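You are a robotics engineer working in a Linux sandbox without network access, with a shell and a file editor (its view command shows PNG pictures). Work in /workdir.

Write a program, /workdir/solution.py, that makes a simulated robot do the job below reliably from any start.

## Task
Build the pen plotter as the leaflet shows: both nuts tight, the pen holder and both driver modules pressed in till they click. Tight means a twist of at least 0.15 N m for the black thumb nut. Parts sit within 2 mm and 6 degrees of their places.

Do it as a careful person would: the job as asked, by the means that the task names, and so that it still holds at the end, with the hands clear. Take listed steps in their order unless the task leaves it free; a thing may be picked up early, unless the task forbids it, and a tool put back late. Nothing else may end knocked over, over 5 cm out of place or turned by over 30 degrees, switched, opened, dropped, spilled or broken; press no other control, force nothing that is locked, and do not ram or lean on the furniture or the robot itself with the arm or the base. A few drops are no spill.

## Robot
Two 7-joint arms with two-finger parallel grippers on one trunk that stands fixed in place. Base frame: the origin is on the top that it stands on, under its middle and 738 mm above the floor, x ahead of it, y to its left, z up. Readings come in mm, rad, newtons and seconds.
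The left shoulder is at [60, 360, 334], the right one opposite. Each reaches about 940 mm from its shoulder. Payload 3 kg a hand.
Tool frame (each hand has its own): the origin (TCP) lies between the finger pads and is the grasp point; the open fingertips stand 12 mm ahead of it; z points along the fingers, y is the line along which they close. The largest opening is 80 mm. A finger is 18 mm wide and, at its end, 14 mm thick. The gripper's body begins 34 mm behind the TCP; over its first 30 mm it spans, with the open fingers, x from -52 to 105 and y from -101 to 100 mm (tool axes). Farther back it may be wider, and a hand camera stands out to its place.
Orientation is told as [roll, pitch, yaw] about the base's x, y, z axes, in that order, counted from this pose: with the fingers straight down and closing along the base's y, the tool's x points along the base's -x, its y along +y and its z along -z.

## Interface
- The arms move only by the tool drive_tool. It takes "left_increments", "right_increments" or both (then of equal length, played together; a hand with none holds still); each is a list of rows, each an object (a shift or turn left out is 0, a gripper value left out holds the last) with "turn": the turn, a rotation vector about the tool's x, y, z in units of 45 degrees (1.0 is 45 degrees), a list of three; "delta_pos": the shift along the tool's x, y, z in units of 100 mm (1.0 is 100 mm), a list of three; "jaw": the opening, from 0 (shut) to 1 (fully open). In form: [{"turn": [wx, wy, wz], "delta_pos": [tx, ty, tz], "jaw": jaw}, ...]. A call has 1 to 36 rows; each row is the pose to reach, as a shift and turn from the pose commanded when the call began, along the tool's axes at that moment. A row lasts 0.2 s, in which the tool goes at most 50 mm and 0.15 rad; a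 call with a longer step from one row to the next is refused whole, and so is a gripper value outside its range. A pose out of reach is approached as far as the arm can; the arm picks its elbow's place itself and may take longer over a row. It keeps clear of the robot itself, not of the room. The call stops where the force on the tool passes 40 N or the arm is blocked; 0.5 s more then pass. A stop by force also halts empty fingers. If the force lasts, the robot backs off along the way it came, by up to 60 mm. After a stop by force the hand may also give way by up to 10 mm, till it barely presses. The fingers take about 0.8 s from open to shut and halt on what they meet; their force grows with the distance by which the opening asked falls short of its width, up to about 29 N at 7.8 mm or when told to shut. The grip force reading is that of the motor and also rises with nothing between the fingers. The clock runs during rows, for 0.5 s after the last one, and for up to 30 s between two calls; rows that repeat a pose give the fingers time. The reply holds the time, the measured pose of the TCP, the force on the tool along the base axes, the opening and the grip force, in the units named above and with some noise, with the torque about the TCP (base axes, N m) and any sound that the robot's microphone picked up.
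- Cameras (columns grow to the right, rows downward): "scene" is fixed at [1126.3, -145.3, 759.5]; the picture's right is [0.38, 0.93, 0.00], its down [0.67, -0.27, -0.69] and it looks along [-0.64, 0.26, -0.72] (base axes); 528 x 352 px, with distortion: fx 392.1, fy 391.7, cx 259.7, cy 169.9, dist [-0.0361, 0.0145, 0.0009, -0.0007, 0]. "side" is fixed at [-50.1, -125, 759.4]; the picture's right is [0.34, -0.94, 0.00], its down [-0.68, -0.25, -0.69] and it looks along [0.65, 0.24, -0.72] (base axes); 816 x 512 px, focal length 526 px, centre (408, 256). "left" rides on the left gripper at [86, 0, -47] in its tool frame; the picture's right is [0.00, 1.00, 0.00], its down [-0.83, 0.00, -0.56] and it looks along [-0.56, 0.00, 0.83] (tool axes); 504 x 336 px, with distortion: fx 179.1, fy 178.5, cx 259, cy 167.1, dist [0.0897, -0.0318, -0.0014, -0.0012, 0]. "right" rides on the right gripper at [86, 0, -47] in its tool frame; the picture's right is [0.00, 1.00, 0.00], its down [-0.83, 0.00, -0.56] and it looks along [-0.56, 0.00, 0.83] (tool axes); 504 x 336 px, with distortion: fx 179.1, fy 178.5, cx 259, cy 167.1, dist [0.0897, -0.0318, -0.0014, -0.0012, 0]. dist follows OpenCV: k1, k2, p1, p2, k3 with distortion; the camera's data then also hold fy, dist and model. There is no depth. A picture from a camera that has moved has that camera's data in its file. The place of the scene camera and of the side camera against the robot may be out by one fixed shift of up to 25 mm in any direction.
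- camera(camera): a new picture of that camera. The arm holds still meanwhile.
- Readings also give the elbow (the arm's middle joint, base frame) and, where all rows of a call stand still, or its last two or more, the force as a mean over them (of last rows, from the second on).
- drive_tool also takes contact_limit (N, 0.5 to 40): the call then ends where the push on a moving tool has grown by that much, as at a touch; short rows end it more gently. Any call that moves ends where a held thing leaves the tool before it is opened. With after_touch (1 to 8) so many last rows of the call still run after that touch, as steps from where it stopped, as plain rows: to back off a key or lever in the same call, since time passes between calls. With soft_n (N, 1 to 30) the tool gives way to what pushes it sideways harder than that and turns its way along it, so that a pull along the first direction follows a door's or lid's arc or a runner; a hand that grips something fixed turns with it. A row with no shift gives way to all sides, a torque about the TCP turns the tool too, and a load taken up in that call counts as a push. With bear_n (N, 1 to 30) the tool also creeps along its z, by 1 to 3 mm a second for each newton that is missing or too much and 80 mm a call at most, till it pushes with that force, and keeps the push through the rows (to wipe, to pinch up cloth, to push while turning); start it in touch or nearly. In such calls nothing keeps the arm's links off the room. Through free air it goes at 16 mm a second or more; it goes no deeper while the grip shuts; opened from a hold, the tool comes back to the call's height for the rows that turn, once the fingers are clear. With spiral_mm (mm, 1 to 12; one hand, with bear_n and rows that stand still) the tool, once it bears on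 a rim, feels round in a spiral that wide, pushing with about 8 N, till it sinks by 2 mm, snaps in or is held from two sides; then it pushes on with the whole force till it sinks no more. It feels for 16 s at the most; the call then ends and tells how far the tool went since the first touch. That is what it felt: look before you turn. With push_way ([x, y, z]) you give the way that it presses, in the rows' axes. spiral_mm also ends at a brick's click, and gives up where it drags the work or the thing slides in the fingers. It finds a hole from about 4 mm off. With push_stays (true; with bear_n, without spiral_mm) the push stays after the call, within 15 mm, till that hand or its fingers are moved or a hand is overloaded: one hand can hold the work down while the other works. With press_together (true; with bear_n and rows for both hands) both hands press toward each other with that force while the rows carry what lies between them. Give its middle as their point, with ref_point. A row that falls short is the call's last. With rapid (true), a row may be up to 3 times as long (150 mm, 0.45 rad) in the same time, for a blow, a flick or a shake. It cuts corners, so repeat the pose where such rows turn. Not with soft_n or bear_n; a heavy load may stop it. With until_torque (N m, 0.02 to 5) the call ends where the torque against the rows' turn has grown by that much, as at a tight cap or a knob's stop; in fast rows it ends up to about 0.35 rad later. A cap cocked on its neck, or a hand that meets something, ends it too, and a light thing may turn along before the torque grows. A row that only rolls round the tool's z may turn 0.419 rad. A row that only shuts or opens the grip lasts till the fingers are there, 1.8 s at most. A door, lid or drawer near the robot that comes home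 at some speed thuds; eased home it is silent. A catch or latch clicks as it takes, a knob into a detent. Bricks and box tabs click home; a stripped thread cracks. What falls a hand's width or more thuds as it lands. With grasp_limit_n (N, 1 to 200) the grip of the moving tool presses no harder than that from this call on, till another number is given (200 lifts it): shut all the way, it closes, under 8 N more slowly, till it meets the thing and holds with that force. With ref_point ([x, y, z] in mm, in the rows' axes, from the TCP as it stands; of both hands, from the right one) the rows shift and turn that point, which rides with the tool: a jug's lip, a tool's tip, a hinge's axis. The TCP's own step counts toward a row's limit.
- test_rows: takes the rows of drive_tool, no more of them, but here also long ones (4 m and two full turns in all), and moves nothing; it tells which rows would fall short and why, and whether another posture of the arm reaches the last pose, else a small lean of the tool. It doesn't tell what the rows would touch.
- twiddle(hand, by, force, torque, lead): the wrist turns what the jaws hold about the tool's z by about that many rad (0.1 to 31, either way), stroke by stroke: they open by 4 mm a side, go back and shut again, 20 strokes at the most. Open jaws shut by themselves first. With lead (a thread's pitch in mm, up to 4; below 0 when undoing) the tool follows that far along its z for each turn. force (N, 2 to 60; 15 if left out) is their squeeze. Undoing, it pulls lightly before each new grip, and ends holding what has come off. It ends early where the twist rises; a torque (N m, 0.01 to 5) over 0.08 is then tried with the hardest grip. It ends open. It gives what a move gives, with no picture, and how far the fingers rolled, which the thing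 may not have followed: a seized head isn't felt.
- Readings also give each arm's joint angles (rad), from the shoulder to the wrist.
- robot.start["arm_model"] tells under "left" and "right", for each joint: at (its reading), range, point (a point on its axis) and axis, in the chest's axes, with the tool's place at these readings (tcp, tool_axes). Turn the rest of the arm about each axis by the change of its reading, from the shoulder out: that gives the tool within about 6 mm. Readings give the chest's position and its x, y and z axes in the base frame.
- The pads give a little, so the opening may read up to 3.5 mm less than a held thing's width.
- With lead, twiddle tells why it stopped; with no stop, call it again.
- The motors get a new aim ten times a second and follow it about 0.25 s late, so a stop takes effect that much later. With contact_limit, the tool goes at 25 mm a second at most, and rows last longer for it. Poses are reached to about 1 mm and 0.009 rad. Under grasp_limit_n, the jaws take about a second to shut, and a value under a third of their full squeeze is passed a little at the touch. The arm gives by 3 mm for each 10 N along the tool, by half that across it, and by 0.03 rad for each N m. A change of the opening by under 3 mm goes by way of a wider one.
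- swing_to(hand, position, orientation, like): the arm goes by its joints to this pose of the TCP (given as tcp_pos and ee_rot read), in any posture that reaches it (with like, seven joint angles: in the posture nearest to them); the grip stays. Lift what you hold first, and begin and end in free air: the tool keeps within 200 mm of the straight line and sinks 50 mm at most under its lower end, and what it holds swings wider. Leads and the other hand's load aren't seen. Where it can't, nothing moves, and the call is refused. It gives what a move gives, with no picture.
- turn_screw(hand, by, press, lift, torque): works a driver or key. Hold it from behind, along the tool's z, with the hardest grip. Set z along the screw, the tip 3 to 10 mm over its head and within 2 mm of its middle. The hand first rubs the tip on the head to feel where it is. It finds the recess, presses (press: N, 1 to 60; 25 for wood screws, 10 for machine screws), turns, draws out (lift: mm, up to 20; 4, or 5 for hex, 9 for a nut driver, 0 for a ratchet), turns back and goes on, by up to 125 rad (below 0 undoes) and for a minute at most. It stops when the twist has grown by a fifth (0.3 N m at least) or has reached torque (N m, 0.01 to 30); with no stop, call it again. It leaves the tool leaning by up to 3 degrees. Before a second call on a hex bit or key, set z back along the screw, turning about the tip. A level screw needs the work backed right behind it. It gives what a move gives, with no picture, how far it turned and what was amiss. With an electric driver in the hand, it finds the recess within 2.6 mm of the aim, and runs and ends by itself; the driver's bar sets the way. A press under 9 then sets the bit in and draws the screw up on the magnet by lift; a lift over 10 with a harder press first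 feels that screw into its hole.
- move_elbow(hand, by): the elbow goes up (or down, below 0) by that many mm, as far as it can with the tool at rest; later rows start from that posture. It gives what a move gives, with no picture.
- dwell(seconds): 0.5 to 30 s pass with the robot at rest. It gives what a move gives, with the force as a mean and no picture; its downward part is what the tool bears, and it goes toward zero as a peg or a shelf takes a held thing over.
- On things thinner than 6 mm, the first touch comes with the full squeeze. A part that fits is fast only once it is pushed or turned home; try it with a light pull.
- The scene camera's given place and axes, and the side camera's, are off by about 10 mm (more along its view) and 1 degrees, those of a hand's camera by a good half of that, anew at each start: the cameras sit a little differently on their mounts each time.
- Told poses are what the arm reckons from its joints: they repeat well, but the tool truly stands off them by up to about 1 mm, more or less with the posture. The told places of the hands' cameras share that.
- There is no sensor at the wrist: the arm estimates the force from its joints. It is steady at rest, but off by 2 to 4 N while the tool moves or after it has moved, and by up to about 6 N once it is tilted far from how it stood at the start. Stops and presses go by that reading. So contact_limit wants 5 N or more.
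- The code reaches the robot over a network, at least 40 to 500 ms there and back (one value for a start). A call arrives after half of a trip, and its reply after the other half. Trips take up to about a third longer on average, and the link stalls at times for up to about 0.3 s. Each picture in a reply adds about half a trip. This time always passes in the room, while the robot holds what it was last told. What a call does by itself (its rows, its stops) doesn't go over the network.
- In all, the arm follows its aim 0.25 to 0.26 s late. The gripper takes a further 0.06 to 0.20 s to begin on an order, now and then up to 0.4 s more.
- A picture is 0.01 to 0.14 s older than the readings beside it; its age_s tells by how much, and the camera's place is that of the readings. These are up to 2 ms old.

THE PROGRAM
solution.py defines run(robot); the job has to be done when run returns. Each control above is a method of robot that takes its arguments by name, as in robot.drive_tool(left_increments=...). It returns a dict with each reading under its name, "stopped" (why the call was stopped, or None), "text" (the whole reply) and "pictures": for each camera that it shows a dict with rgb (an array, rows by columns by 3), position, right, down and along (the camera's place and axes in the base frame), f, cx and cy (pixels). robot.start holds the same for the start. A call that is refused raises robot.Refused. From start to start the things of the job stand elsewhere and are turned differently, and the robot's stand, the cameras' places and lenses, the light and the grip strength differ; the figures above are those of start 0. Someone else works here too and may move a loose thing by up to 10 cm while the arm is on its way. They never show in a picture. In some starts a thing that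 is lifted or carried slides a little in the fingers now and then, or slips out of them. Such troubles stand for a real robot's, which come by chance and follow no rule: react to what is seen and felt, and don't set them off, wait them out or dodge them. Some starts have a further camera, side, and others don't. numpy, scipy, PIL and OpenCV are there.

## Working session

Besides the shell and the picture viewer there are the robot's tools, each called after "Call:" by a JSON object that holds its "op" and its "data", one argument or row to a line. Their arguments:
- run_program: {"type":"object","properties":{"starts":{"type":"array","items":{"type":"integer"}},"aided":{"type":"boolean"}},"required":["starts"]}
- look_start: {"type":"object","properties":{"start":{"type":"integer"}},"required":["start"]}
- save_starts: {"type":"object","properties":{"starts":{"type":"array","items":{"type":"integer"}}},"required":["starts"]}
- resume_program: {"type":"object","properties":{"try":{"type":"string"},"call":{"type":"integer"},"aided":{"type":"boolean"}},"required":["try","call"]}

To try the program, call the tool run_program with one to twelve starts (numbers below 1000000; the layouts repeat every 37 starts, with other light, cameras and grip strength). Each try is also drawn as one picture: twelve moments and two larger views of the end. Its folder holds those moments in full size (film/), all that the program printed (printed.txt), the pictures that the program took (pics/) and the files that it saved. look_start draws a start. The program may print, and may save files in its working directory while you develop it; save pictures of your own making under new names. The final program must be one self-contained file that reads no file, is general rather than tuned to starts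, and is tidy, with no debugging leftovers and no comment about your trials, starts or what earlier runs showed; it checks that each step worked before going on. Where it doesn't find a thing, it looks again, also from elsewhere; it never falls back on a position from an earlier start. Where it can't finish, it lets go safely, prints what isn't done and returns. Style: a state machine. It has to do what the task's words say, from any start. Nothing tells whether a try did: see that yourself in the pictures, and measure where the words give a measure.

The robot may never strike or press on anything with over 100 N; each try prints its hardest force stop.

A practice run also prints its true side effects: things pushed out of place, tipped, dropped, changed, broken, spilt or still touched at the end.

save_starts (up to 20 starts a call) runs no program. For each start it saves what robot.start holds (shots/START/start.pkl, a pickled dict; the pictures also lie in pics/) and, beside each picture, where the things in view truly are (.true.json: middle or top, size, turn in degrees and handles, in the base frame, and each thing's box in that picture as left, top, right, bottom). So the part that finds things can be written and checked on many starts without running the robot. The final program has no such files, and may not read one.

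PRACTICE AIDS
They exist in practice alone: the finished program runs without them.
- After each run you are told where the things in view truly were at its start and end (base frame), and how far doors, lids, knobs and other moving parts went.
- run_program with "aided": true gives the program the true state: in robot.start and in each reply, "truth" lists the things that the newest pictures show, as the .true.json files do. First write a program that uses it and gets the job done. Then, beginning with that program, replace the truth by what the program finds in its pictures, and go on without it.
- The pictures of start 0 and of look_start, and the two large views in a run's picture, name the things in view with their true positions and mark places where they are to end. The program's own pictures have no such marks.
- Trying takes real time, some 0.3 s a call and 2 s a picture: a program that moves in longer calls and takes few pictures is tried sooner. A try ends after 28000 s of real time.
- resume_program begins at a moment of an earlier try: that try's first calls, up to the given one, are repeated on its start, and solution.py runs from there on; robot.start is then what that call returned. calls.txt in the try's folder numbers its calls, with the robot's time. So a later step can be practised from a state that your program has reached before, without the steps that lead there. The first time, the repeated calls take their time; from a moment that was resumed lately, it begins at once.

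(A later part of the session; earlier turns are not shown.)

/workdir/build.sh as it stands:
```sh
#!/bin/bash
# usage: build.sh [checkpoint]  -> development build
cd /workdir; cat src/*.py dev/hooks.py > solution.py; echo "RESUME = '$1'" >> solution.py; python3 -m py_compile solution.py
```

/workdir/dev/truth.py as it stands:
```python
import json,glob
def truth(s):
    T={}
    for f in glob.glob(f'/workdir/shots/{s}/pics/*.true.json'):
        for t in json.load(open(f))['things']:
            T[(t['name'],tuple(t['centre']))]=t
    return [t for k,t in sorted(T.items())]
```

```bash
cd /workdir; cat src/g_bench.py src/h_plan.py
```

```text
# ----------------------------------------------------------------------------
# The bench: what lies where, kept up to date from the hands' pictures
# ----------------------------------------------------------------------------

LARGE = 100
SURE = 0.6
SHADE = (0.01, 0.01, 0.6)
LANDMARKS = (BED, GANTRY, CONTROLLER, SLED, BASE)
SUPPLY = LANDMARKS + (HOLDER, MODULE, MODULE, RACK, PEN, NUT, NUT, SPACER, SPACER, MOTOR, MOTOR, LEAFLET)


class Thing:
    """A thing on the bench: its last known pose, whether it has left that, and the step that has mounted it."""

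    def __init__(self, kind):
        self.kind, self.T, self.lost, self.step = kind, None, True, None

    @property
    def middle(self):
        return apply(self.T, self.kind.middle)


def level_unknown(kind, T, shift, turn, height=0.0):
    """A chain of poses for a thing that may be shifted and turned on a level surface, and its unknown."""
    round_one = kind.symmetry == ROUND and abs(T[2, 2]) > 0.9
    unknown = Unknown(pose(*T[:3, 3]), spread((shift, shift, height), (0, 0, 0 if round_one else turn)))
    return [unknown, frame(T[:3, :3])], unknown


def colour_share(sight):
    """How much of the shape the view shows, and how much of that has the right colour."""
    view, M = sight.view, sight.to_camera()
    eye = inv(M)[:3, 3]
    rays = sight.shape.probes - eye
    colours, depth = sight.shape.paint(eye, rays)
    points, colours = eye + rays[colours >= 0] * depth[colours >= 0, None], colours[colours >= 0]
    uv, shown = view.pixels(apply(M, points))
    shown &= ~sight.hidden(eye, points)
    tones = view.sample(view.tones, uv[None])[0]
    right = sum((colours == c) & (resemblance(tones, COLOURS[c], SHADE) > 0) for c in np.unique(colours))
    return shown.mean(), (right * shown).sum() / max(shown.sum(), 1)


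def merit(sights):
    """How well a fitted shape suits the pictures, from 0 to 1, and how much of it the best picture shows."""
    shown, right = np.array([colour_share(sight) for sight in sights] + [(1e-6, 0)]).T
    return agreement(sights) * min(1, 0.3 + (shown @ right) / shown.sum()), shown.max()


class Bench:
    def __init__(self, robot):
        self.robot = robot
        self.things = [Thing(kind) for kind in SUPPLY]
        self.base = self.of_kind(BASE)[0]
        self.hue = self.mat = None

    def of_kind(self, kind):
        return [thing for thing in self.things if thing.kind is kind]

    def known(self, *but):
        return [thing for thing in self.things if not thing.lost and thing not in but]

    def plotter(self):
        return [self.base] + [thing for thing in self.things if thing.step]

    def mounted(self, name):
        return self.base if name == 'base' else next((t for t in self.things if t.step and t.step.name == name), None)

    def seat(self, step):
        return self.mounted(step.parent).T @ step.seat if step.parent else step.seat

    def cloud(self, *but):
        things = [thing for thing in self.things if thing.T is not None and thing not in but]
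        return np.vstack([np.zeros((0, 3))] + [apply(thing.T, thing.kind.cloud) for thing in things])

    def view(self, arm):
        return self.as_view(self.robot.camera(camera=arm.side)['pictures'][arm.side], arm)

    def as_view(self, picture, arm):
        view = View(picture)
        tool = view.told @ inv(CAMERA)
        view.slack = Unknown(np.eye(4), spread((0.3, 0.3, 0.6), 0.06))
        view.hand = [pose(*tool[:3, 3]), view.slack, frame(tool[:3, :3])]
        view.links = view.hand + [CAMERA, arm.mount]
        view.blockers = [(hand_shape(arm.gap), view.hand)]
        if self.hue is not None:
            take_tones(view, self.hue)
        return view

    def sights(self, views, thing, links):
        """The thing, placed by `links`, in those views that show some of it."""
        points = apply(chained(links)[0], thing.kind.shape.probes)
        sights = []
        for view in views:
            if view.project(points)[1].mean() > 0.1:
                eye = view.camera[:3, 3]
                way = (points.mean(0) - eye) / norm(points.mean(0) - eye)
                others = [(other.kind.shape, [other.T]) for other in self.known(thing) if other.kind is not LEAFLET and
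                          norm(np.cross(other.middle - eye, way)) < 0.7 * (other.kind.size + thing.kind.size)]
                sights.append(Sight(view, thing.kind.shape, links, others))
        return sights

    def try_at(self, views, thing, T, reaches, shift=6, turn=4, height=0.0):
        """Fits the thing near a pose. Gives the merit, how much of it is seen, and the fitted pose."""
        links, unknown = level_unknown(thing.kind, T, shift, turn, height)
        sights = self.sights(views, thing, links)
        fit(sights, [unknown], reaches)
        return (*merit(sights), chained(links)[0])

    def check(self, view, part):
        """Measures the part and its loose neighbours anew, and marks those as lost that the view shows to be gone."""
        near = [thing for thing in self.known(*self.plotter()[1:]) if thing.kind is not LEAFLET
                and norm((thing.middle - part.middle)[:2]) < 130 + thing.kind.size / 2]
        self.adjust([view], near, (4, 2.5, 1.5), 2)
        for thing in near:
            quality, shown, T = self.try_at([view], thing, thing.T, (3, 1.5), 3, 3)
            log('  check', thing.kind.name, '%.2f %.2f' % (quality, shown), T[:3, 3], '%.1f' % yaw_of(T)) if thing is part or quality < 0.6 and shown > 0.5 else 0
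            if quality < (SURE - 0.1 if thing is part else 0.3) and (thing is part or shown > 0.6):
                thing.lost = True
            elif thing is part:
                thing.T = T

    def find(self, views, things, area=BENCH):
        """Searches the views for these things, and sets the pose of each one that it is sure of."""
        layers = {cell: Layers(views, area, cell) for cell in (2.0, 4.0)}
        proposals = {}
        for thing in things:
            kind = thing.kind
            if kind not in proposals:
                limit = 40 if kind is LEAFLET else kind.symmetry / 2
                yaws = np.arange(-limit, limit + 1e-3, 15 if kind.size < 30 else 6)
                proposals[kind] = candidates(layers[4.0 if kind.size > LARGE else 2.0], kind.shape, kind.rest, yaws, 6)
            best = 0
            for score, T in proposals[kind]:
                if score > max(0.2, best) and not self.taken(thing, T):
                    quality, shown, T = self.try_at(views, thing, T, (8, 5, 3, 2, 1.5))
                    log('     cand', kind.name, '%.2f %.2f %.2f' % (score, quality, shown), T[:3, 3], '%.0f' % yaw_of(T))
                    if quality > SURE and shown > 0.25 and score * quality > best and not self.taken(thing, T):
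                        best, found = score * quality, T
            if best:
                self.put(thing, found)

    def put(self, thing, T):
        """Sets a thing's pose; what is mounted on the base goes along with it."""
        for rider in self.plotter()[1:] if thing is self.base else ():
            rider.T = T @ inv(thing.T) @ rider.T
        thing.T, thing.lost = T, False

    def taken(self, thing, T):
        """Whether another thing already fills the room that this one would take."""
        if thing.kind in (RACK, BASE, LEAFLET):
            return False
        middle = apply(T, thing.kind.middle)
        for other in self.known(thing):
            N = inv(other.T)
            depth = other.kind.shape.depths(apply(N, middle + 200 * Z), -N[None, :3, 2]).min()
            if other.kind is not LEAFLET and depth < 200 - 40 * (other.kind is RACK and thing.kind is PEN) + 1:
                return True
        return False

    def adjust(self, views, things, reaches, shift, *more):
        """Fits the things' poses, and further unknowns, to all views at once."""
        chains = [level_unknown(thing.kind, thing.T, shift, shift / 2) for thing in things]
        sights = [s for thing, (links, _) in zip(things, chains) for s in self.sights(views, thing, links)]
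        quality = fit(sights, [*more] + [u for _, u in chains] + [view.slack for view in views], reaches)
        if more:
            for thing, (links, _) in zip(things, chains):
                self.put(thing, chained(links)[0])
        return quality

    def take_stock(self, views, arm):
        """Finds the mat, the camera's true place on the hand, and then all things."""
        self.hue = mat_hue(views)
        for view in views:
            take_tones(view, self.hue)
        layers = Layers(views, BENCH, 4.0)
        for thing in self.things[:len(LANDMARKS)]:
            yaws = np.arange(-thing.kind.symmetry / 2, thing.kind.symmetry / 2, 6)
            for _, T in candidates(layers, thing.kind.shape, thing.kind.rest, yaws, 1):
                self.put(thing, T)
        self.adjust(views, self.known(), (12, 9, 7, 5, 3, 2, 1.5), 8, arm.mount)
        for thing in self.things:
            thing.T, thing.lost = None, True
        self.find(views, self.things)
        labels, _ = ndimage.label(ndimage.binary_opening(layers.map('mat', MAT_TOP) > 0.5, iterations=2))
        sizes = np.bincount(labels.ravel())
        cells = grid_of(BENCH, MAT_TOP, 4.0)[(labels > 0) & (sizes[labels] > 0.1 * sizes[1:].max(initial=0)), :2]
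        self.mat = cv2.convexHull(cells.astype(np.float32)) if len(cells) else None
        return self.adjust(views, self.known(), (3, 2, 1.5), 2, arm.mount)

    def measure_plotter(self, view):
        """Fits the base and all that is mounted on it to a view, and gives the share of edges that agree."""
        whole = Unknown(pose(*self.base.T[:3, 3]), spread((3, 3, 0), (0, 0, 1)))
        things, chains, unknowns, sights = self.plotter(), [], [whole, view.slack], []
        for thing in things:
            own = Unknown(np.eye(4), spread((0.3, 0.3, 0), (0, 0, 0 if thing.kind.symmetry == ROUND else 0.25)))
            chains.append([whole, inv(whole.T) @ (self.seat(thing.step) if thing.step else thing.T), own])
            unknowns += [own] * (thing is not self.base)
            sights += self.sights([view], thing, chains[-1])
        quality = fit(sights, unknowns, (5, 3, 2, 1.5))
        log('  plotter %.2f' % quality, to_twist(inv(whole.prior) @ whole.T)[[0, 1, 5]] * [1, 1, 57], 'slack', view.slack.T[:3, 3])
        keep_picture(view, sights)
        if quality > SURE:
            for thing, links in zip(things, chains):
                thing.T = shifted(chained(links)[0], -view.slack.T[:3, 3] * (1, 1, 0))
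        return quality

    def free_spots(self, thing, yaw):
        """Poses for a thing on bare mat, those with the most room first."""
        cloud = self.cloud(thing)
        low, tall = cKDTree(cloud[:, :2]), cKDTree(cloud[cloud[:, 2] > 40, :2])
        outline = apply(pose(yaw=yaw), thing.kind.shape.probes - thing.kind.middle)[::5, :2]
        spots = []
        for x, y, _ in grid_of((280, 760, -120, 330), 0, 20).reshape(-1, 3):
            room = low.query(outline + (x, y))[0].min()
            if room > 12 and min(cv2.pointPolygonTest(self.mat, tuple(p), True) for p in outline + (x, y)) > 12:
                clear = min(tall.query((x, y))[0], 130) / 4 + min(room, 130 if thing.kind is SPACER else 45)
                spots.append((clear - 0.02 * norm(thing.middle[:2] - (x, y)), x, y))
        best = []
        for _, x, y in sorted(spots, reverse=True):
            if all(np.hypot(x - u, y - v) > 50 for u, v in best):
                best.append((x, y))
        return [pose(x, y, MAT_TOP, yaw) @ pose(*-thing.kind.middle[:2]) for x, y in best[:8]]


# ----------------------------------------------------------------------------
# Planning: grips and ways that keep the arm clear of everything on the bench
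# ----------------------------------------------------------------------------

PLAY = 10
PITCHES = (0, 10, -10, 18, -18, 26, -26, 34, 42)
ARM_RADIUS = 60
CARRY_HEIGHT = 112
AWKWARD = 35


@dataclass
class Plan:
    """How a part is moved: the tool's pose in the part's frame, and the part's pose at both ends."""
    arm: Arm
    pinch: Pinch
    grip: np.ndarray
    source_turn: float
    target_turn: float
    cost: float
    key: tuple


def grips_of(kind):
    """All grips on a kind of part as (cost, pinch, the tool's pose in the part's frame), the handiest first."""
    grips = []
    for pinch, pitch in itertools.product(kind.pinches, PITCHES):
        headings = (0,) if kind.symmetry == ROUND else (90, -90) if pinch.across == 'x' else (0, 180)
        for (rank, shift), heading in itertools.product(enumerate(pinch.shifts), headings):
            angle = np.radians(pitch)
            height = pinch.floor + 12 * np.cos(angle) + 9.5 * abs(np.sin(angle))
            x, y = pinch.centre + shift * (Y if pinch.across == 'x' else X)[:2]
            tool = hand_pose(x, y, pinch.height, heading, pitch)
            tool = tool @ pose(z=(pinch.height - height) / np.cos(angle))
            grips.append((pinch.cost + 1.5 * rank + abs(pitch) * (0.4 if pitch > 0 else 0.6), pinch, tool))
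    return sorted(grips, key=lambda grip: grip[0])


def hand_clearance(tool, hand, cloud):
    """How far the hand stands off the bench top and the points of the cloud."""
    points = apply(inv(tool), cloud[norm(cloud - apply(tool, (20, 0, -70)), axis=1) < 175])
    low, high = hand.boxes[:, 0], hand.boxes[:, 1]
    lowest = tool[2, 3] + np.minimum(low * tool[2, :3], high * tool[2, :3]).sum(1).min()
    return min(lowest - MAT_TOP, hand.distances(points).min() if len(points) else np.inf)


def arm_clearance(arm, joints, cloud):
    """How far the wrist and the forearm stand off the points of the cloud."""
    tool, points, _ = arm.kinematics(joints)
    corners = [apply(tool, (0, 0, -175)), apply(tool, (0, 0, -240)), points[5], points[3]]
    cloud = cloud[cloud[:, 2] > min(corner[2] for corner in corners) - ARM_RADIUS - 30]
    least = np.inf
    for a, b in zip(corners, corners[1:]):
        share = np.clip((cloud - a) @ (b - a) / ((b - a) @ (b - a)), 0, 1)
        least = min(least, norm(cloud - a - np.outer(share, b - a), axis=1).min(initial=np.inf))
    return least - ARM_RADIUS


def stance_cost(arm, tool, width, cloud, rise):
    """What speaks against coming straight down to this pose with the fingers open round `width`."""
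    if norm(apply(tool, WRIST) - arm.shoulder) > 810:
        return np.inf
    hand = hand_shape(min(FULL_OPEN, width + PLAY))
    hand.boxes[0, 1, 1], hand.boxes[2, 0, 1] = -width / 2, width / 2
    if hand_clearance(tool, hand, cloud) < 0.7:
        return np.inf
    room = min(hand_clearance(raised(tool, lift), hand, cloud) for lift in (6, 22, 38, 54, 70, 86))
    joints = arm.posture(tool) if room > 2.5 else None
    if joints is None or arm.posture(raised(tool, rise), joints) is None or arm_clearance(arm, joints, cloud) < 12:
        return np.inf
    to_limits = np.minimum(joints - arm.limits[:, 0], arm.limits[:, 1] - joints).min()
    return 2.5 * max(0, 7 - room) + 20 * max(0, 0.3 - to_limits) + 0.01 * abs(heading_of(tool) + 20)


def best_stance(arm, kind, T, pinch, grip, cloud):
    """The least cost of holding a part in the pose T by a grip, and the turn of a round part that gives it."""
    turns = np.arange(0, 360, 15) - yaw_of(T) if kind.symmetry == ROUND else (0,)
    rise = max(40, CARRY_HEIGHT - T[2, 3])
    return min((stance_cost(arm, T @ pose(yaw=turn) @ grip, pinch.width, cloud, rise), turn) for turn in turns)


class Mover:
    """Plans the moves of one part; what is worked out for the place where it lies is kept."""

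    def __init__(self, bench, part, arms, setbacks, *absent):
        self.part, self.arms, self.setbacks = part, arms, setbacks
        self.cloud = bench.cloud(part, *absent)
        self.pickups = {}

    def plan(self, target, upright=False, source=None):
        """The best plan to the target from where the part lies, or from `source`; None if there is none."""
        kind, best = self.part.kind, None
        for (rank, arm), (index, (cost, pinch, grip)) in itertools.product(
                enumerate(self.arms), enumerate(grips_of(kind))):
            key = arm.side, index
            cost += 25 * rank + sum(n * (10 + 20 * (key == other)) for (part, other), n in self.setbacks.items()
                                    if part is self.part and other[0] == arm.side)
            if (upright and lean_of(grip @ DOWN) > 1) or (best and cost >= best.cost):
                continue
            if source is None and key not in self.pickups:
                self.pickups[key] = best_stance(arm, kind, self.part.T, pinch, grip, self.cloud)
            pickup = self.pickups[key] if source is None else best_stance(arm, kind, source, pinch, grip, self.cloud)
            if cost + pickup[0] < (best.cost if best else np.inf):
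                delivery = best_stance(arm, kind, target, pinch, grip, self.cloud)
                cost += pickup[0] + delivery[0]
                if cost < (best.cost if best else np.inf):
                    best = Plan(arm, pinch, grip, pickup[1], delivery[1], cost, key)
        return best


def next_move(bench, left, right, step, setbacks):
    """The part to move for a step, where to, and how: to its seat, else to a free spot, else a neighbour aside."""
    seat, upright = bench.seat(step), step.fastening == 'screw'
    pen = bench.of_kind(PEN)[0]
    parts = [part for part in bench.of_kind(step.kind) if not part.step]
    if step.kind is MODULE:
        parts.sort(key=lambda part: norm(part.middle - pen.middle))
    direct = [(part, step, Mover(bench, part, [left], setbacks).plan(seat, upright)) for part in parts]
    direct = [move for move in direct if move[2]]
    if step.kind is not MODULE:
        direct.sort(key=lambda move: move[2].cost)
    if direct and direct[0][2].cost < AWKWARD:
        return direct[0]
    for part in parts if step.kind.rest is ON_MAT else ():
        mover, later = Mover(bench, part, [left, right], setbacks), Mover(bench, part, [left], {})
        for spot in bench.free_spots(part, yaw_of(step.kind.rest) + yaw_of(bench.base.T)):
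            plan = mover.plan(spot) if norm((spot - part.T)[:3, 3]) > 15 else None
            if plan and later.plan(seat, upright, spot):
                return part, Step('stopover', part.kind, None, spot, 0), plan
    for part in parts:
        loose = [thing for thing in bench.known(part, *bench.plotter()) if thing.kind.pinches and
                 thing.kind.rest is ON_MAT and norm(thing.middle - part.middle) < 120 + thing.kind.size / 2]
        loose.sort(key=lambda thing: norm(thing.middle - part.middle))
        for absent in [[thing] for thing in loose] + list(itertools.combinations(loose, 2)):
            plan = Mover(bench, part, [left], setbacks, *absent).plan(seat, upright)
            for thing in absent if plan and plan.cost < AWKWARD else ():
                mover = Mover(bench, thing, [left, right], setbacks)
                for spot in bench.free_spots(thing, yaw_of(thing.T)):
                    aside = mover.plan(spot) if norm(spot[:3, 3] - part.middle) > 130 else None
                    if aside:
                        return thing, Step('aside', thing.kind, None, spot, 0), aside
    return direct[0] if direct else None


def way(arm, goal, cloud, floor):
    """Corners of a way from the hand's pose up, across and down to the goal, with the TCP above `floor`."""
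    hand = hand_shape(FULL_OPEN)
    for height in np.arange(max(floor, goal[2, 3]), 430, 30):
        ends = [raised(T, height - T[2, 3]) for T in (arm.aim, goal)]
        if arm.aim[2, 3] > height and hand_clearance(ends[0], hand, cloud) < 15:
            continue
        ends[0] = max(ends[0], arm.aim, key=lambda T: T[2, 3])
        for corners in (ends, [ends[0], outward(arm, *ends), ends[1]]):
            poses = [T for a, b in zip(corners, corners[1:]) for T in arm.line(a, b, 30)]
            if all(hand_clearance(T, hand, cloud) > 8 for T in poses[:-1]) and reachable(arm, poses, cloud):
                return corners + [goal]
    raise Trouble(f'the {arm.side} hand finds no clear way')


def outward(arm, start, goal):
    """A pose between two others, at a comfortable distance from the shoulder."""
    poses = arm.line(start, goal, 30)
    middle = poses[len(poses) // 2]
    offset = (middle[:3, 3] - arm.shoulder) * (1, 1, 0)
    return shifted(middle, offset * (480 / norm(offset) - 1))


def reachable(arm, poses, cloud):
    joints = None
    for T in poses[::-3][::-1]:
        joints = arm.posture(T, joints)
        if joints is None or arm_clearance(arm, joints, cloud) < 10:
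            return False
    return True
```

```bash
cd /workdir; cat src/i_job.py dev/hooks.py; cat dev/off.py dev/pl.py dev/det.py
```

```text
# ----------------------------------------------------------------------------
# The job, as a state machine: each state is a method that gives the next one
# ----------------------------------------------------------------------------

PARKED = {'left': hand_pose(450, 430, 400), 'right': hand_pose(450, -480, 330)}
SURVEY = [(650, 110, 270, 0, 0), (720, 170, 260, -90, 10), (520, 200, 260, -90, 10), (330, 190, 260, -90, 10),
          (420, 110, 260, -170, 10), (330, 100, 260, -5, 10), (520, 90, 280, 85, 15)]
CALIBRATION = [(380, 0, 240, 0, 10), (480, -40, 240, 90, 15), (560, 20, 220, 170, 10)]
MOST_TRIES = 9
SEATED = 2.0


class Job:
    def __init__(self, robot):
        self.robot = robot
        self.left, self.right = Arm(robot, 'left'), Arm(robot, 'right')
        self.bench = Bench(robot)
        self.arm = self.left
        self.due = self.step = self.part = self.plan = self.hold = self.hold_seen = None
        self.tries, self.setbacks = Counter(), Counter()
        self.state = self.survey

    def run(self):
        while self.state:
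            log('==', self.state.__name__, self.step and self.step.name)
            checkpoint(self, self.state)
            try:
                self.state = self.state()
            except (Trouble, self.robot.Refused) as trouble:
                print(f'{self.state.__name__}: {trouble}')
                log('TROUBLE', trouble)
                self.state = self.recover if self.may_try() and self.state != self.give_up else None

    def may_try(self):
        """Counts a try at the step that is due, and tells whether it is still allowed."""
        name = self.due.name if self.due else 'survey'
        self.tries[name] += 1
        return self.tries[name] <= MOST_TRIES

    # Moving

    def travel(self, goal, floor, step=35, **options):
        arm = self.arm
        arm.move(*way(arm, goal, self.bench.cloud(arm.load), floor), step=step, **options)

    def use(self, arm):
        """Parks the other arm, and measures this one's camera if that is yet to be done."""
        if arm is not self.arm:
            self.travel(PARKED[self.arm.side], 300, 45)
            self.arm = arm
        if not arm.calibrated:
            views = self.look_from(CALIBRATION)
            quality = self.bench.adjust(views, self.bench.known(), (12, 9, 7, 5, 3, 2, 1.5), 0.3, arm.mount)
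            log('calibrated', quality, to_twist(arm.mount.T))
            if quality < SURE:
                raise Trouble(f'the {arm.side} camera does not show what was expected')
            arm.calibrated = True

    def look_from(self, places):
        views = []
        for place in places:
            self.travel(camera_at(*place), 180, 45, opening=FULL_OPEN)
            views.append(self.bench.view(self.arm))
        return views

    # Finding and planning

    def survey(self):
        left = self.left
        self.right.move(PARKED['right'], step=45)
        left.move(raised(left.aim, 380 - left.aim[2, 3]), hand_pose(600, 150, 380), step=45)
        quality = self.bench.take_stock(self.look_from(SURVEY), left)
        log('stock', quality, to_twist(left.mount.T), [t.kind.name for t in self.bench.things if t.lost])
        if quality < SURE:
            raise Trouble('the pictures of the bench do not agree')
        left.calibrated = True
        return self.choose

    def search(self):
        bench = self.bench
        self.use(self.left)
        lost = [thing for thing in bench.things if thing.lost]
        for thing in lost:
            if thing.lost and thing.T is not None:
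                x, y = np.clip(thing.middle[:2], (380, 20), (700, 200))
                views = self.look_from([(x - 40, y, 250, 0, 0), (x, y + 40, 250, -90, 0)])
                u, v = thing.middle[:2]
                bench.find(views, [t for t in lost if t.lost], (u - 220, u + 220, v - 220, v + 220))
        if any(thing.lost for thing in lost):
            bench.find(self.look_from(SURVEY), [thing for thing in lost if thing.lost])
        missing = [thing.kind.name for thing in lost if thing.lost]
        if missing:
            raise Trouble(f'not found: {", ".join(missing)}')
        return self.choose

    def choose(self):
        bench = self.bench
        self.due = next((step for step in STEPS if not bench.mounted(step.name)), None)
        if self.due is None:
            return self.finish
        if not self.may_try():
            return self.give_up
        if any(thing.lost for thing in bench.things):
            return self.search
        move = next_move(bench, self.left, self.right, self.due, self.setbacks)
        if move is None:
            print(f'no clear grip for the {self.due.name}')
            return self.give_up
        self.part, self.step, self.plan = move
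        log('plan %.0f' % self.plan.cost, self.plan.arm.side, self.part.kind.name, self.step.name, self.plan.pinch.across, self.plan.grip[:3, 3], 'heading %.0f pitch %.0f turns %.0f %.0f' % (heading_of(self.plan.grip), np.degrees(np.arcsin(self.plan.grip[2, 0])), self.plan.source_turn, self.plan.target_turn), bench.seat(self.step)[:3, 3])
        return self.approach

    # Picking up

    def grasp_pose(self):
        return self.part.T @ pose(yaw=self.plan.source_turn) @ self.plan.grip

    def approach(self):
        self.use(self.plan.arm)
        arm, part, pinch = self.arm, self.part, self.plan.pinch
        hover = raised(self.grasp_pose(), max(40, CARRY_HEIGHT - part.T[2, 3] - pinch.floor))
        close = max(15, part.kind.cloud[:, 2].max() - pinch.floor + 8)
        self.travel(hover, CARRY_HEIGHT + 15, opening=FULL_OPEN)
        for height, opening in ((close, FULL_OPEN), (close, min(FULL_OPEN, pinch.width + PLAY))):
            self.bench.check(self.bench.view(arm), part)
            if any(thing.lost for thing in self.bench.things):
                return self.search
            arm.move(raised(self.grasp_pose(), height), step=20, opening=opening)
        return self.grasp

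    def grasp(self):
        arm, part, plan = self.arm, self.part, self.plan
        goal = self.grasp_pose()
        if arm.feel(goal, 4) and arm.tool[2, 3] > goal[2, 3] + 1.5:
            raise Trouble('the fingers met something on their way down')
        arm.set_opening(0)
        if not -4 < arm.gap - plan.pinch.width < 2:
            raise Trouble(f'the fingers closed to {arm.gap:.0f} mm')
        centred = shifted(goal, goal[:3, 1] * ((arm.tool - goal)[:3, 3] @ goal[:3, 1]))
        self.hold = inv(arm.tool) @ centred @ pose(yaw=0) @ inv(plan.grip)
        arm.load, arm.load_gap, self.hold_seen = part, arm.gap, None
        self.look_at_load()
        arm.move(raised(arm.aim, 8 + RACK_DEPTH.get(part.kind, 4)), step=5)
        return self.carry

    def look_at_load(self):
        """Takes a picture, and follows the part if it has slid in the fingers."""
        arm, part = self.arm, self.part
        view = self.bench.view(arm)
        slide = Unknown(np.eye(4), spread((1.5, 0.5, 2), (0.5, 4, 0 if part.kind.symmetry == ROUND else 1)))
        sights = self.bench.sights([view], part, view.hand + [slide, self.hold])
        fit(sights, [slide], (5, 3, 2, 1.5))
        quality = merit(sights)[0]
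        keep_picture(view, sights)
        if self.hold_seen is None:
            self.hold_seen = slide.T @ self.hold
        change = slide.T @ self.hold @ inv(self.hold_seen)
        log('  load %.2f' % quality, to_twist(slide.T) * [1, 1, 1, 57, 57, 57], 'change', to_twist(change) * [1, 1, 1, 57, 57, 57])
        if abs(arm.gap - arm.load_gap) > 3:
            raise Trouble('the part has left the fingers')
        if apart(change, np.eye(4))[0] > 1.2 or apart(change, np.eye(4))[1] > 2.5:
            log('  SLID')
            self.hold, self.hold_seen = change @ self.hold, change @ self.hold_seen
        part.T = arm.tool @ self.hold
        return view

    # Putting in place

    def seated_tool(self):
        return self.bench.seat(self.step) @ pose(yaw=self.plan.target_turn) @ inv(self.hold)

    def height_left(self):
        return (self.arm.tool @ self.hold)[2, 3] - self.bench.seat(self.step)[2, 3]

    def carry(self):
        arm = self.arm
        hang = arm.tool[2, 3] - (arm.tool @ self.hold)[2, 3]
        self.travel(raised(self.seated_tool(), self.step.stroke + 16), CARRY_HEIGHT + hang + 8, step=25)
        return self.align

    def align(self):
        for above in (4, 2) if self.step.parent else (4,):
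            view = self.look_at_load()
            if self.step.parent and self.bench.measure_plotter(view) < SURE:
                raise Trouble('the plotter is not where it was')
            self.arm.move(raised(self.seated_tool(), self.step.stroke + above), step=6)
        return self.insert

    def push(self, force, seconds, **options):
        arm = self.arm
        rows = [arm.aim] * int(seconds * 5)
        reply = self.robot.drive_tool(**arm.increments(rows), bear_n=force, push_way=list(-arm.aim[2, :3]), **options)
        return arm.read(reply)

    def insert(self):
        arm, step = self.arm, self.step
        entered = max(-2, step.stroke - 9)
        touched = arm.feel(raised(self.seated_tool(), entered), 1.2, 8)
        log('  left %.1f' % self.height_left(), (arm.tool - self.seated_tool())[:2, 3])
        if touched and self.height_left() > step.stroke - 2.5 and step.parent:
            self.push(10, 1.5)
            log('  pushed %.1f' % self.height_left(), (arm.tool - self.seated_tool())[:2, 3])
            if self.height_left() > step.stroke - 2.5 and step.fastening != 'screw':
                self.push(10, 1, spiral_mm=3)
                log('  spiral %.1f' % self.height_left(), (arm.tool - self.seated_tool())[:2, 3])
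        for _ in range(3):
            if self.height_left() > SEATED and not step.fastening:
                if arm.feel(raised(arm.tool, -self.height_left() - 2), 3, 10) and self.height_left() > SEATED:
                    self.push(10, 1.5)
                log('  on %.1f' % self.height_left(), (arm.tool - self.seated_tool())[:2, 3])
        if self.height_left() > SEATED and not step.fastening:
            raise Trouble(f'the {step.name} does not go in')
        return {'click': self.click, 'screw': self.screw}.get(step.fastening, self.release)

    def click(self):
        self.push(25, 2)
        log('  clicked %.1f' % self.height_left())
        return self.release

    def screw(self):
        arm = self.arm
        self.bench.view(arm)
        for _ in range(4):
            reply = arm.read(self.robot.twiddle(hand=arm.side, by=25, lead=1.0, torque=0.25))
            log('  twiddle %.1f' % self.height_left(), (arm.tool - self.seated_tool())[:2, 3])
            self.bench.view(arm)
            if reply['stopped']:
                break
        return self.release

    def release(self):
        arm, part, step, bench = self.arm, self.part, self.step, self.bench
        arm.set_opening(min(FULL_OPEN, self.plan.pinch.width + PLAY))
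        arm.load, part.T = None, bench.seat(step)
        arm.move(raised(arm.aim, 30), step=10)
        if step.parent:
            part.step = step
            view = bench.view(arm)
            bench.measure_plotter(view)
            quality, shown, T = bench.try_at([view], part, part.T, (5, 3, 2, 1.5), 0.5, 2, 3)
            log('  seated', '%.2f %.2f' % (quality, shown), to_twist(inv(bench.seat(step)) @ T) * [1, 1, 1, 57, 57, 57])
        return self.choose

    # Ending and recovering

    def recover(self):
        arm = self.arm
        if not self.left.calibrated:
            return self.survey
        if arm.load and abs(arm.gap - arm.load_gap) < 3:
            arm.move(raised(arm.aim, 10), step=5)
            return self.carry
        if arm.load:
            arm.load.T = arm.tool @ self.hold
            arm.load.lost, arm.load = True, None
        if self.plan:
            self.setbacks[self.part, self.plan.key] += 1
            arm.set_opening(min(FULL_OPEN, max(arm.gap, self.plan.pinch.width + PLAY)))
        arm.move(raised(arm.aim, max(0, 60 - arm.aim[2, 3])), step=8)
        return self.choose

    def finish(self):
        self.travel(PARKED[self.arm.side], 300)
        return None

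    def give_up(self):
        print('not done:', ', '.join(step.name for step in STEPS if not self.bench.mounted(step.name)))
        return self.finish


def run(robot):
    Job(robot).run()


import os as _os, time as _time, pickle as _pickle, traceback as _tb, types as _types, sys as _sys
np.set_printoptions(precision=2, suppress=True, linewidth=200)
_LOG = open('log.txt', 'w')
_SPY = []
def log(*a):
    print(*a, file=_LOG, flush=True)
def keep_picture(view, sights):
    if not hasattr(view, 'drawn'):
        view.drawn = cv2.resize((255 * (view.rgb / 255) ** 0.7).astype(np.uint8)[:, :, ::-1], None, fx=3, fy=3, interpolation=cv2.INTER_CUBIC)
        view.number = _SPY[0].n
    for s in sights:
        if s.view is view and len(s.points):
            for (x, y), m, st in zip(view.pixels(apply(s.to_camera(), s.points))[0], s.misfit(), s.strength):
                cv2.circle(view.drawn, (int(((x + .5) * 3 - .5) * 16), int(((y + .5) * 3 - .5) * 16)), 13, (0, 255, 0) if abs(m) < 0.8 and st > LEAST_EDGE else (0, 0, 255), -1, cv2.LINE_AA, 4)
    cv2.imwrite('fit%03d.jpg' % view.number, view.drawn[::-1, ::-1], [cv2.IMWRITE_JPEG_QUALITY, 90])
def _pack(o, job, seen):
    if isinstance(o, Kind): return ('K', o.name)
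    if isinstance(o, Step): return ('S', o.name)
    if isinstance(o, Spy): return ('R',)
    if isinstance(o, Shape) or isinstance(o, View): return ('V', None)
    if isinstance(o, _types.MethodType): return ('M', o.__name__)
    if isinstance(o, (list, tuple, set)): return ('L', type(o).__name__, [_pack(x, job, seen) for x in o])
    if isinstance(o, dict): return ('D', type(o).__name__, [(_pack(k, job, seen), _pack(v, job, seen)) for k, v in o.items()])
    if type(o).__name__ in globals() and hasattr(o, '__dict__') and isinstance(globals()[type(o).__name__], type):
        if id(o) in seen: return ('I', id(o))
        seen.add(id(o)); return ('O', id(o), type(o).__name__, {k: _pack(v, job, seen) for k, v in o.__dict__.items()})
    return ('V', o)
def _unpack(p, job, made):
    t = p[0]
    if t == 'K': return next(k for k in SUPPLY if k.name == p[1])
    if t == 'S': return next(k for k in STEPS if k.name == p[1])
    if t == 'R': return job.robot
    if t == 'M': return getattr(job, p[1])
    if t == 'L': return {'list': list, 'tuple': tuple, 'set': set}[p[1]](_unpack(x, job, made) for x in p[2])
    if t == 'D':
        import collections
        return {'dict': dict, 'Counter': collections.Counter}[p[1]]({_unpack(k, job, made): _unpack(v, job, made) for k, v in p[2]})
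    if t == 'I': return made[p[1]]
    if t == 'O':
        o = made[p[1]] = job if p[2] == 'Job' else object.__new__(globals()[p[2]])
        for k, v in p[3].items(): o.__dict__[k] = _unpack(v, job, made)
        return o
    return p[1]
def checkpoint(job, state):
    _os.makedirs('ck', exist_ok=True)
    if _time.time() - _SPY[0].t0 > 1500: raise RuntimeError('development limit reached')
    _pickle.dump((state.__name__, _pack(job, job, set())), open('ck/%03d_%s.pkl' % (_SPY[0].n, state.__name__), 'wb'))
class Spy:
    def __init__(self, robot):
        self.robot, self.start, self.Refused = robot, robot.start, robot.Refused
        self.n, self.t0, self.truth = 0, _time.time(), {}
        self.tape = open('tape.pkl', 'wb')
        self.keep('start', {}, robot.start)
        _SPY[:] = [self]
    def keep(self, name, kw, rep):
        slim = rep
        if isinstance(rep, dict):
            slim = dict(rep)
            slim['pictures'] = {c: {k: v for k, v in p.items() if k != 'rgb'} for c, p in rep.get('pictures', {}).items()}
            for t in rep.get('truth') or []:
                key = (tuple(t['centre']), t['yaw'], t['tilt'])
                if key not in self.truth.setdefault(t['name'], set()):
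                    if self.n: log('     TRUE', t['name'], t['centre'], t['yaw'], t['tilt'], t['foot_top_z'])
                    self.truth[t['name']].add(key)
        _pickle.dump((name, kw, slim), self.tape); self.tape.flush()
    def __getattr__(self, name):
        def call(**kw):
            self.n += 1
            if self.n > 900 or _time.time() - self.t0 > 1500: raise RuntimeError('development limit reached')
            brief = ' '.join('%s=%s' % (k.replace('_increments', ''), len(v) if k.endswith('increments') else np.round(v, 2).tolist() if isinstance(v, (list, float)) else v) for k, v in kw.items())
            try:
                rep = getattr(self.robot, name)(**kw)
            except self.Refused as e:
                log('  #%d %s %s REFUSED %s' % (self.n, name, brief, e)); self.keep(name, kw, str(e)); raise
            side = kw.get('hand') or ('right' if 'right_increments' in kw else 'left')
            extra = [l for l in rep['text'].split('\n') if not l.startswith(('left_', 'right_', 'chest', 'time', 'left joints', 'right joints', 'taken', 'truth'))]
            if name == 'camera':
                log('  #%d camera %s' % (self.n, kw['camera']))
            elif side + '_tcp_pos' in rep:
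                log('  #%d t=%.0f %s' % (self.n, rep['time'], brief if name == 'drive_tool' else name + ' ' + brief), np.array(rep[side + '_tcp_pos']), np.degrees(rep[side + '_ee_rot']).round(1), 'F', np.array(rep[side + '_ft_force']), 'gap', rep[side + '_finger_gap'], *extra)
            else:
                log('  #%d %s' % (self.n, name), *extra)
            self.keep(name, kw, rep)
            return rep
        return call
_run = run
def run(robot):
    spy = Spy(robot)
    try:
        import signal
        def late(*a): raise RuntimeError('development alarm')
        signal.signal(signal.SIGALRM, late); signal.alarm(1700)
    except Exception as e:
        log('no alarm', e)
    try:
        if RESUME:
            name, packed = _pickle.load(open(RESUME, 'rb'))
            spy.n = int(_os.path.basename(RESUME)[:3])
            spy.start = _pickle.load(open('/workdir/shots/0/start.pkl', 'rb'))
            job = Job(spy); _unpack(packed, job, {})
            job.state = getattr(job, name)
            job.run()
        else:
            _run(spy)
    except Exception:
        log(_tb.format_exc()); print(_tb.format_exc()[-400:])
    log('real time %.0f' % (_time.time() - spy.t0))
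import sys,pickle,glob,os,json,time; sys.path.insert(0,'/workdir/dev')
SRC=''.join(open(f).read() for f in sorted(glob.glob('/workdir/src/*.py')))
exec(compile(SRC,'SRC','exec'))
from mont import mont
from truth import truth
np.set_printoptions(precision=2,suppress=True,linewidth=170)
def picture(f):
    p=json.load(open(f[:-4]+'.json')); p['rgb']=cv2.imread(f)[:,:,::-1]; return p
def mkview(f,mount,gap=80,slack=(0.4,0.06)):
    v=View(picture(f)); v.name=f
    v.tool=v.told@inv(CAMERA); v.slack=Unknown(np.eye(4),spread(*slack))
    v.links=[v.tool,v.slack,CAMERA,mount]; v.blockers=[(hand_shape(gap),[v.tool,v.slack])]
    return v
def draw(v,sights,sc=3,box=None):
    im=cv2.resize((255*(v.rgb/255)**0.7).astype(np.uint8)[:,:,::-1],None,fx=sc,fy=sc,interpolation=cv2.INTER_CUBIC)
    for s in sights:
        if s.view is not v or not len(s.points): continue
        uv=v.pixels(apply(s.to_camera(),s.points))[0]; m=s.misfit()
        for (x,y),mm,st in zip(uv,m,s.strength):
            col=(0,255,0) if abs(mm)<0.8 and st>LEAST_EDGE else (0,0,255)
            cv2.circle(im,(int(((x+.5)*sc-.5)*16),int(((y+.5)*sc-.5)*16)),12,col,-1,cv2.LINE_AA,4)
    if box is not None: im=im[max(0,box[1])*sc:box[3]*sc,max(0,box[0])*sc:box[2]*sc]
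    return np.ascontiguousarray(im[::-1,::-1])
def ortho(v,T,x0,x1,y0,y1,z,res):
    xs,ys=np.meshgrid(np.arange(x0,x1,res),np.arange(y1,y0,-res))
    uv,ins=v.project(apply(T,np.stack([xs,ys,0*xs+z],-1)))
    im=(255*(np.clip(v.sample(v.rgb,uv),0,255)/255)**0.7).astype(np.uint8)[:,:,::-1]*ins[...,None].astype(np.uint8)
    return np.ascontiguousarray(im)
def grid(im,x0,x1,y0,y1,res,step=10):
    for x in range(int(np.ceil(x0/step)*step),int(x1),step):
        u=int(round((x-x0)/res)); cv2.line(im,(u,0),(u,6),(0,255,255)); cv2.putText(im,str(x),(u-8,18),0,0.35,(0,255,255))
        for y in range(int(np.ceil(y0/step)*step),int(y1),step): cv2.circle(im,(u,int(round((y1-y)/res))),1,(0,255,255),-1)
    for y in range(int(np.ceil(y0/step)*step),int(y1),step):
        w=int(round((y1-y)/res)); cv2.putText(im,str(y),(2,w+3),0,0.35,(0,255,255))
    return im
NAMES={'plotter base':'base','bed sled':'sled','paper bed':'bed','plotter gantry':'gantry','sled motor':'motor','spacer tube':'spacer','controller board':'controller','plotter pen':'pen','black thumb nut':'nut','driver module':'module','pen holder':'holder','pen plotter leaflet':'leaflet'}
def true_poses(things):
    out=[]
    for t in things:
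        k=NAMES.get(t['name'])
        if k is None: continue
        T=pose(t['centre'][0],t['centre'][1],t['foot_top_z'][0],t['yaw'])
        if k=='base': T=raised(T,16)
        if k=='motor': T=T@pose(0,24.5)
        if k=='leaflet': T=T@pose(0,-96,1,roll=63)
        out.append((k,T))
        if k=='holder': out.append(('rack',raised(T@pose(24,-31),-6)))
    return out
VERBOSE=[False]
def log(*a):
    if VERBOSE[0]: print(*a)
from off import *
from types import SimpleNamespace as NS
for s in map(int,sys.argv[1:]):
    t0=time.time(); robot=NS(start=pickle.load(open(f'../shots/{s}/start.pkl','rb')))
    J=Job(robot); B=J.bench; B.mat=np.array([[170,-90],[885,-90],[885,400],[170,400]],np.float32)
    for k,T in true_poses(truth(s)):
        t=next(t for t in B.things if t.kind.name==k and t.T is None); B.put(t,T)
    line=''
    for step in STEPS:
        for n in range(4):
            m=next_move(B,J.left,J.right,step,{})
            if m is None: line+=' [%s NO]'%step.name; part=next(t for t in B.of_kind(step.kind) if not t.step); break
            part,st,p=m
            if p.cost>16 or st is not step: line+=' %s%s%s %.0f:%s%.0f/%.0f'%('' if st is step else st.name[:4]+'-','R-'*(p.arm.side=='right'),part.kind.name[:3],p.cost,p.pinch.across,heading_of(p.grip),np.degrees(np.arcsin(p.grip[2,0])))
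            if st is step: break
            part.T=st.seat
        part.T=B.seat(step); part.step=step
    print(s,'%.0fs'%(time.time()-t0),line,flush=True)
from off import *
from types import SimpleNamespace as NS
VERBOSE[0]=sys.argv[1]=='v'
for s in map(int,sys.argv[2:]):
    t0=time.time(); th=true_poses(truth(s))
    arm=NS(mount=Unknown(np.eye(4),spread((6,6,9),0.7)))
    views=[mkview(f,arm.mount) for f in sorted(glob.glob(f'../runs/009_start{s}/pics/*left.png'))[1:]]
    B=Bench(None); q=B.calibrate(views,arm); t1=time.time()
    B.find(views,B.things); t2=time.time()
    q2=B.adjust(views,arm,B.known(),(3,2,1.5),2)
    line=''
    for t in B.things:
        if t.T is None: line+=' %s MISSING'%t.kind.name; continue
        d,a=min((norm((t.T-U)[:2,3]),abs(wrap(yaw_of(t.T)-yaw_of(U)))) for k,U in th if k==t.kind.name)
        if d>1.6 or (a>1.2 and t.kind.symmetry): line+=' %s %.1f/%.1f'%(t.kind.name,d,a)
    print(s,'%.2f %.2f'%(q,q2),to_twist(arm.mount.T)*[1,1,1,57,57,57],'%.0f %.0f %.0f s'%(t1-t0,t2-t1,time.time()-t2),line)
```

```bash
cd /workdir; ./build.sh; export OMP_NUM_THREADS=1 OPENBLAS_NUM_THREADS=1; cd dev; nohup nice python3 pl.py $(seq 0 36) > /workdir/v/pl_all.txt 2>&1 &
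```

```text
(no output)
```

Call:
{"op": "run_program", "data": {
  "starts": [1],
  "aided": true
}}

```text
start 1: the program ran to its end; ended at 225 s after 96 calls; force stops 0; side effects: none; picture: runs/011_start1/film.png
truly, at the start (base frame, mm): plotter base middle [522.0, 168.0, 51.0], turned -10.0 degrees; bed sled middle [344.0, 190.0, 16.0], turned 12.0 degrees; paper bed middle [342.0, 53.0, 7.0], turned 6.0 degrees; plotter gantry middle [537.0, -44.0, 12.0], turned -10.0 degrees; sled motor middle [384.0, -35.0, 11.0], turned 17.0 degrees; spacer tube middle [238.0, 156.0, 34.0], turned -7.0 degrees; sled motor middle [191.0, 95.0, 11.0], turned 4.0 degrees; spacer tube middle [269.0, 209.0, 34.0], turned -35.0 degrees; controller board middle [714.0, -26.0, 10.0], turned 33.0 degrees; plotter pen middle [782.0, 221.0, 56.0], turned -2.0 degrees; black thumb nut middle [714.0, 65.0, 10.0], turned 19.0 degrees; black thumb nut middle [778.0, -72.0, 10.0], turned -1.0 degrees; driver module middle [727.0, 131.0, 22.0], turned -2.0 degrees; driver module middle [775.0, 129.0, 22.0], turned -2.0 degrees; pen holder middle [730.0, 225.0, 20.0], turned -2.0 degrees; pen plotter leaflet middle [480.0, 438.0, 135.0], turned -9.0 degrees
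truly, at the end (base frame, mm): plotter base middle [522.0, 168.0, 51.0], turned -10.0 degrees; bed sled middle [344.0, 190.0, 16.0], turned 12.0 degrees; paper bed middle [342.0, 53.0, 7.0], turned 6.0 degrees; plotter gantry middle [537.0, -44.0, 12.0], turned -10.0 degrees; sled motor middle [384.0, -35.0, 11.0], turned 17.0 degrees; spacer tube middle [238.0, 156.0, 34.0], turned -7.0 degrees; sled motor middle [191.0, 95.0, 11.0], turned 4.0 degrees; spacer tube middle [269.0, 209.0, 34.0], turned -35.0 degrees; controller board middle [714.0, -26.0, 10.0], turned 33.0 degrees; plotter pen middle [782.0, 221.0, 56.0], turned -2.0 degrees; black thumb nut middle [714.0, 65.0, 10.0], turned 19.0 degrees; black thumb nut middle [778.0, -72.0, 10.0], turned -1.0 degrees; driver module middle [727.0, 131.0, 22.0], turned -2.0 degrees; driver module middle [775.0, 129.0, 22.0], turned -2.0 degrees; pen holder middle [730.0, 225.0, 20.0], turned -2.0 degrees; pen plotter leaflet middle [480.0, 438.0, 135.0], turned -9.0 degrees
search: not found: leaflet
search: not found: leaflet
search: not found: leaflet
search: not found: leaflet
search: not found: leaflet
```

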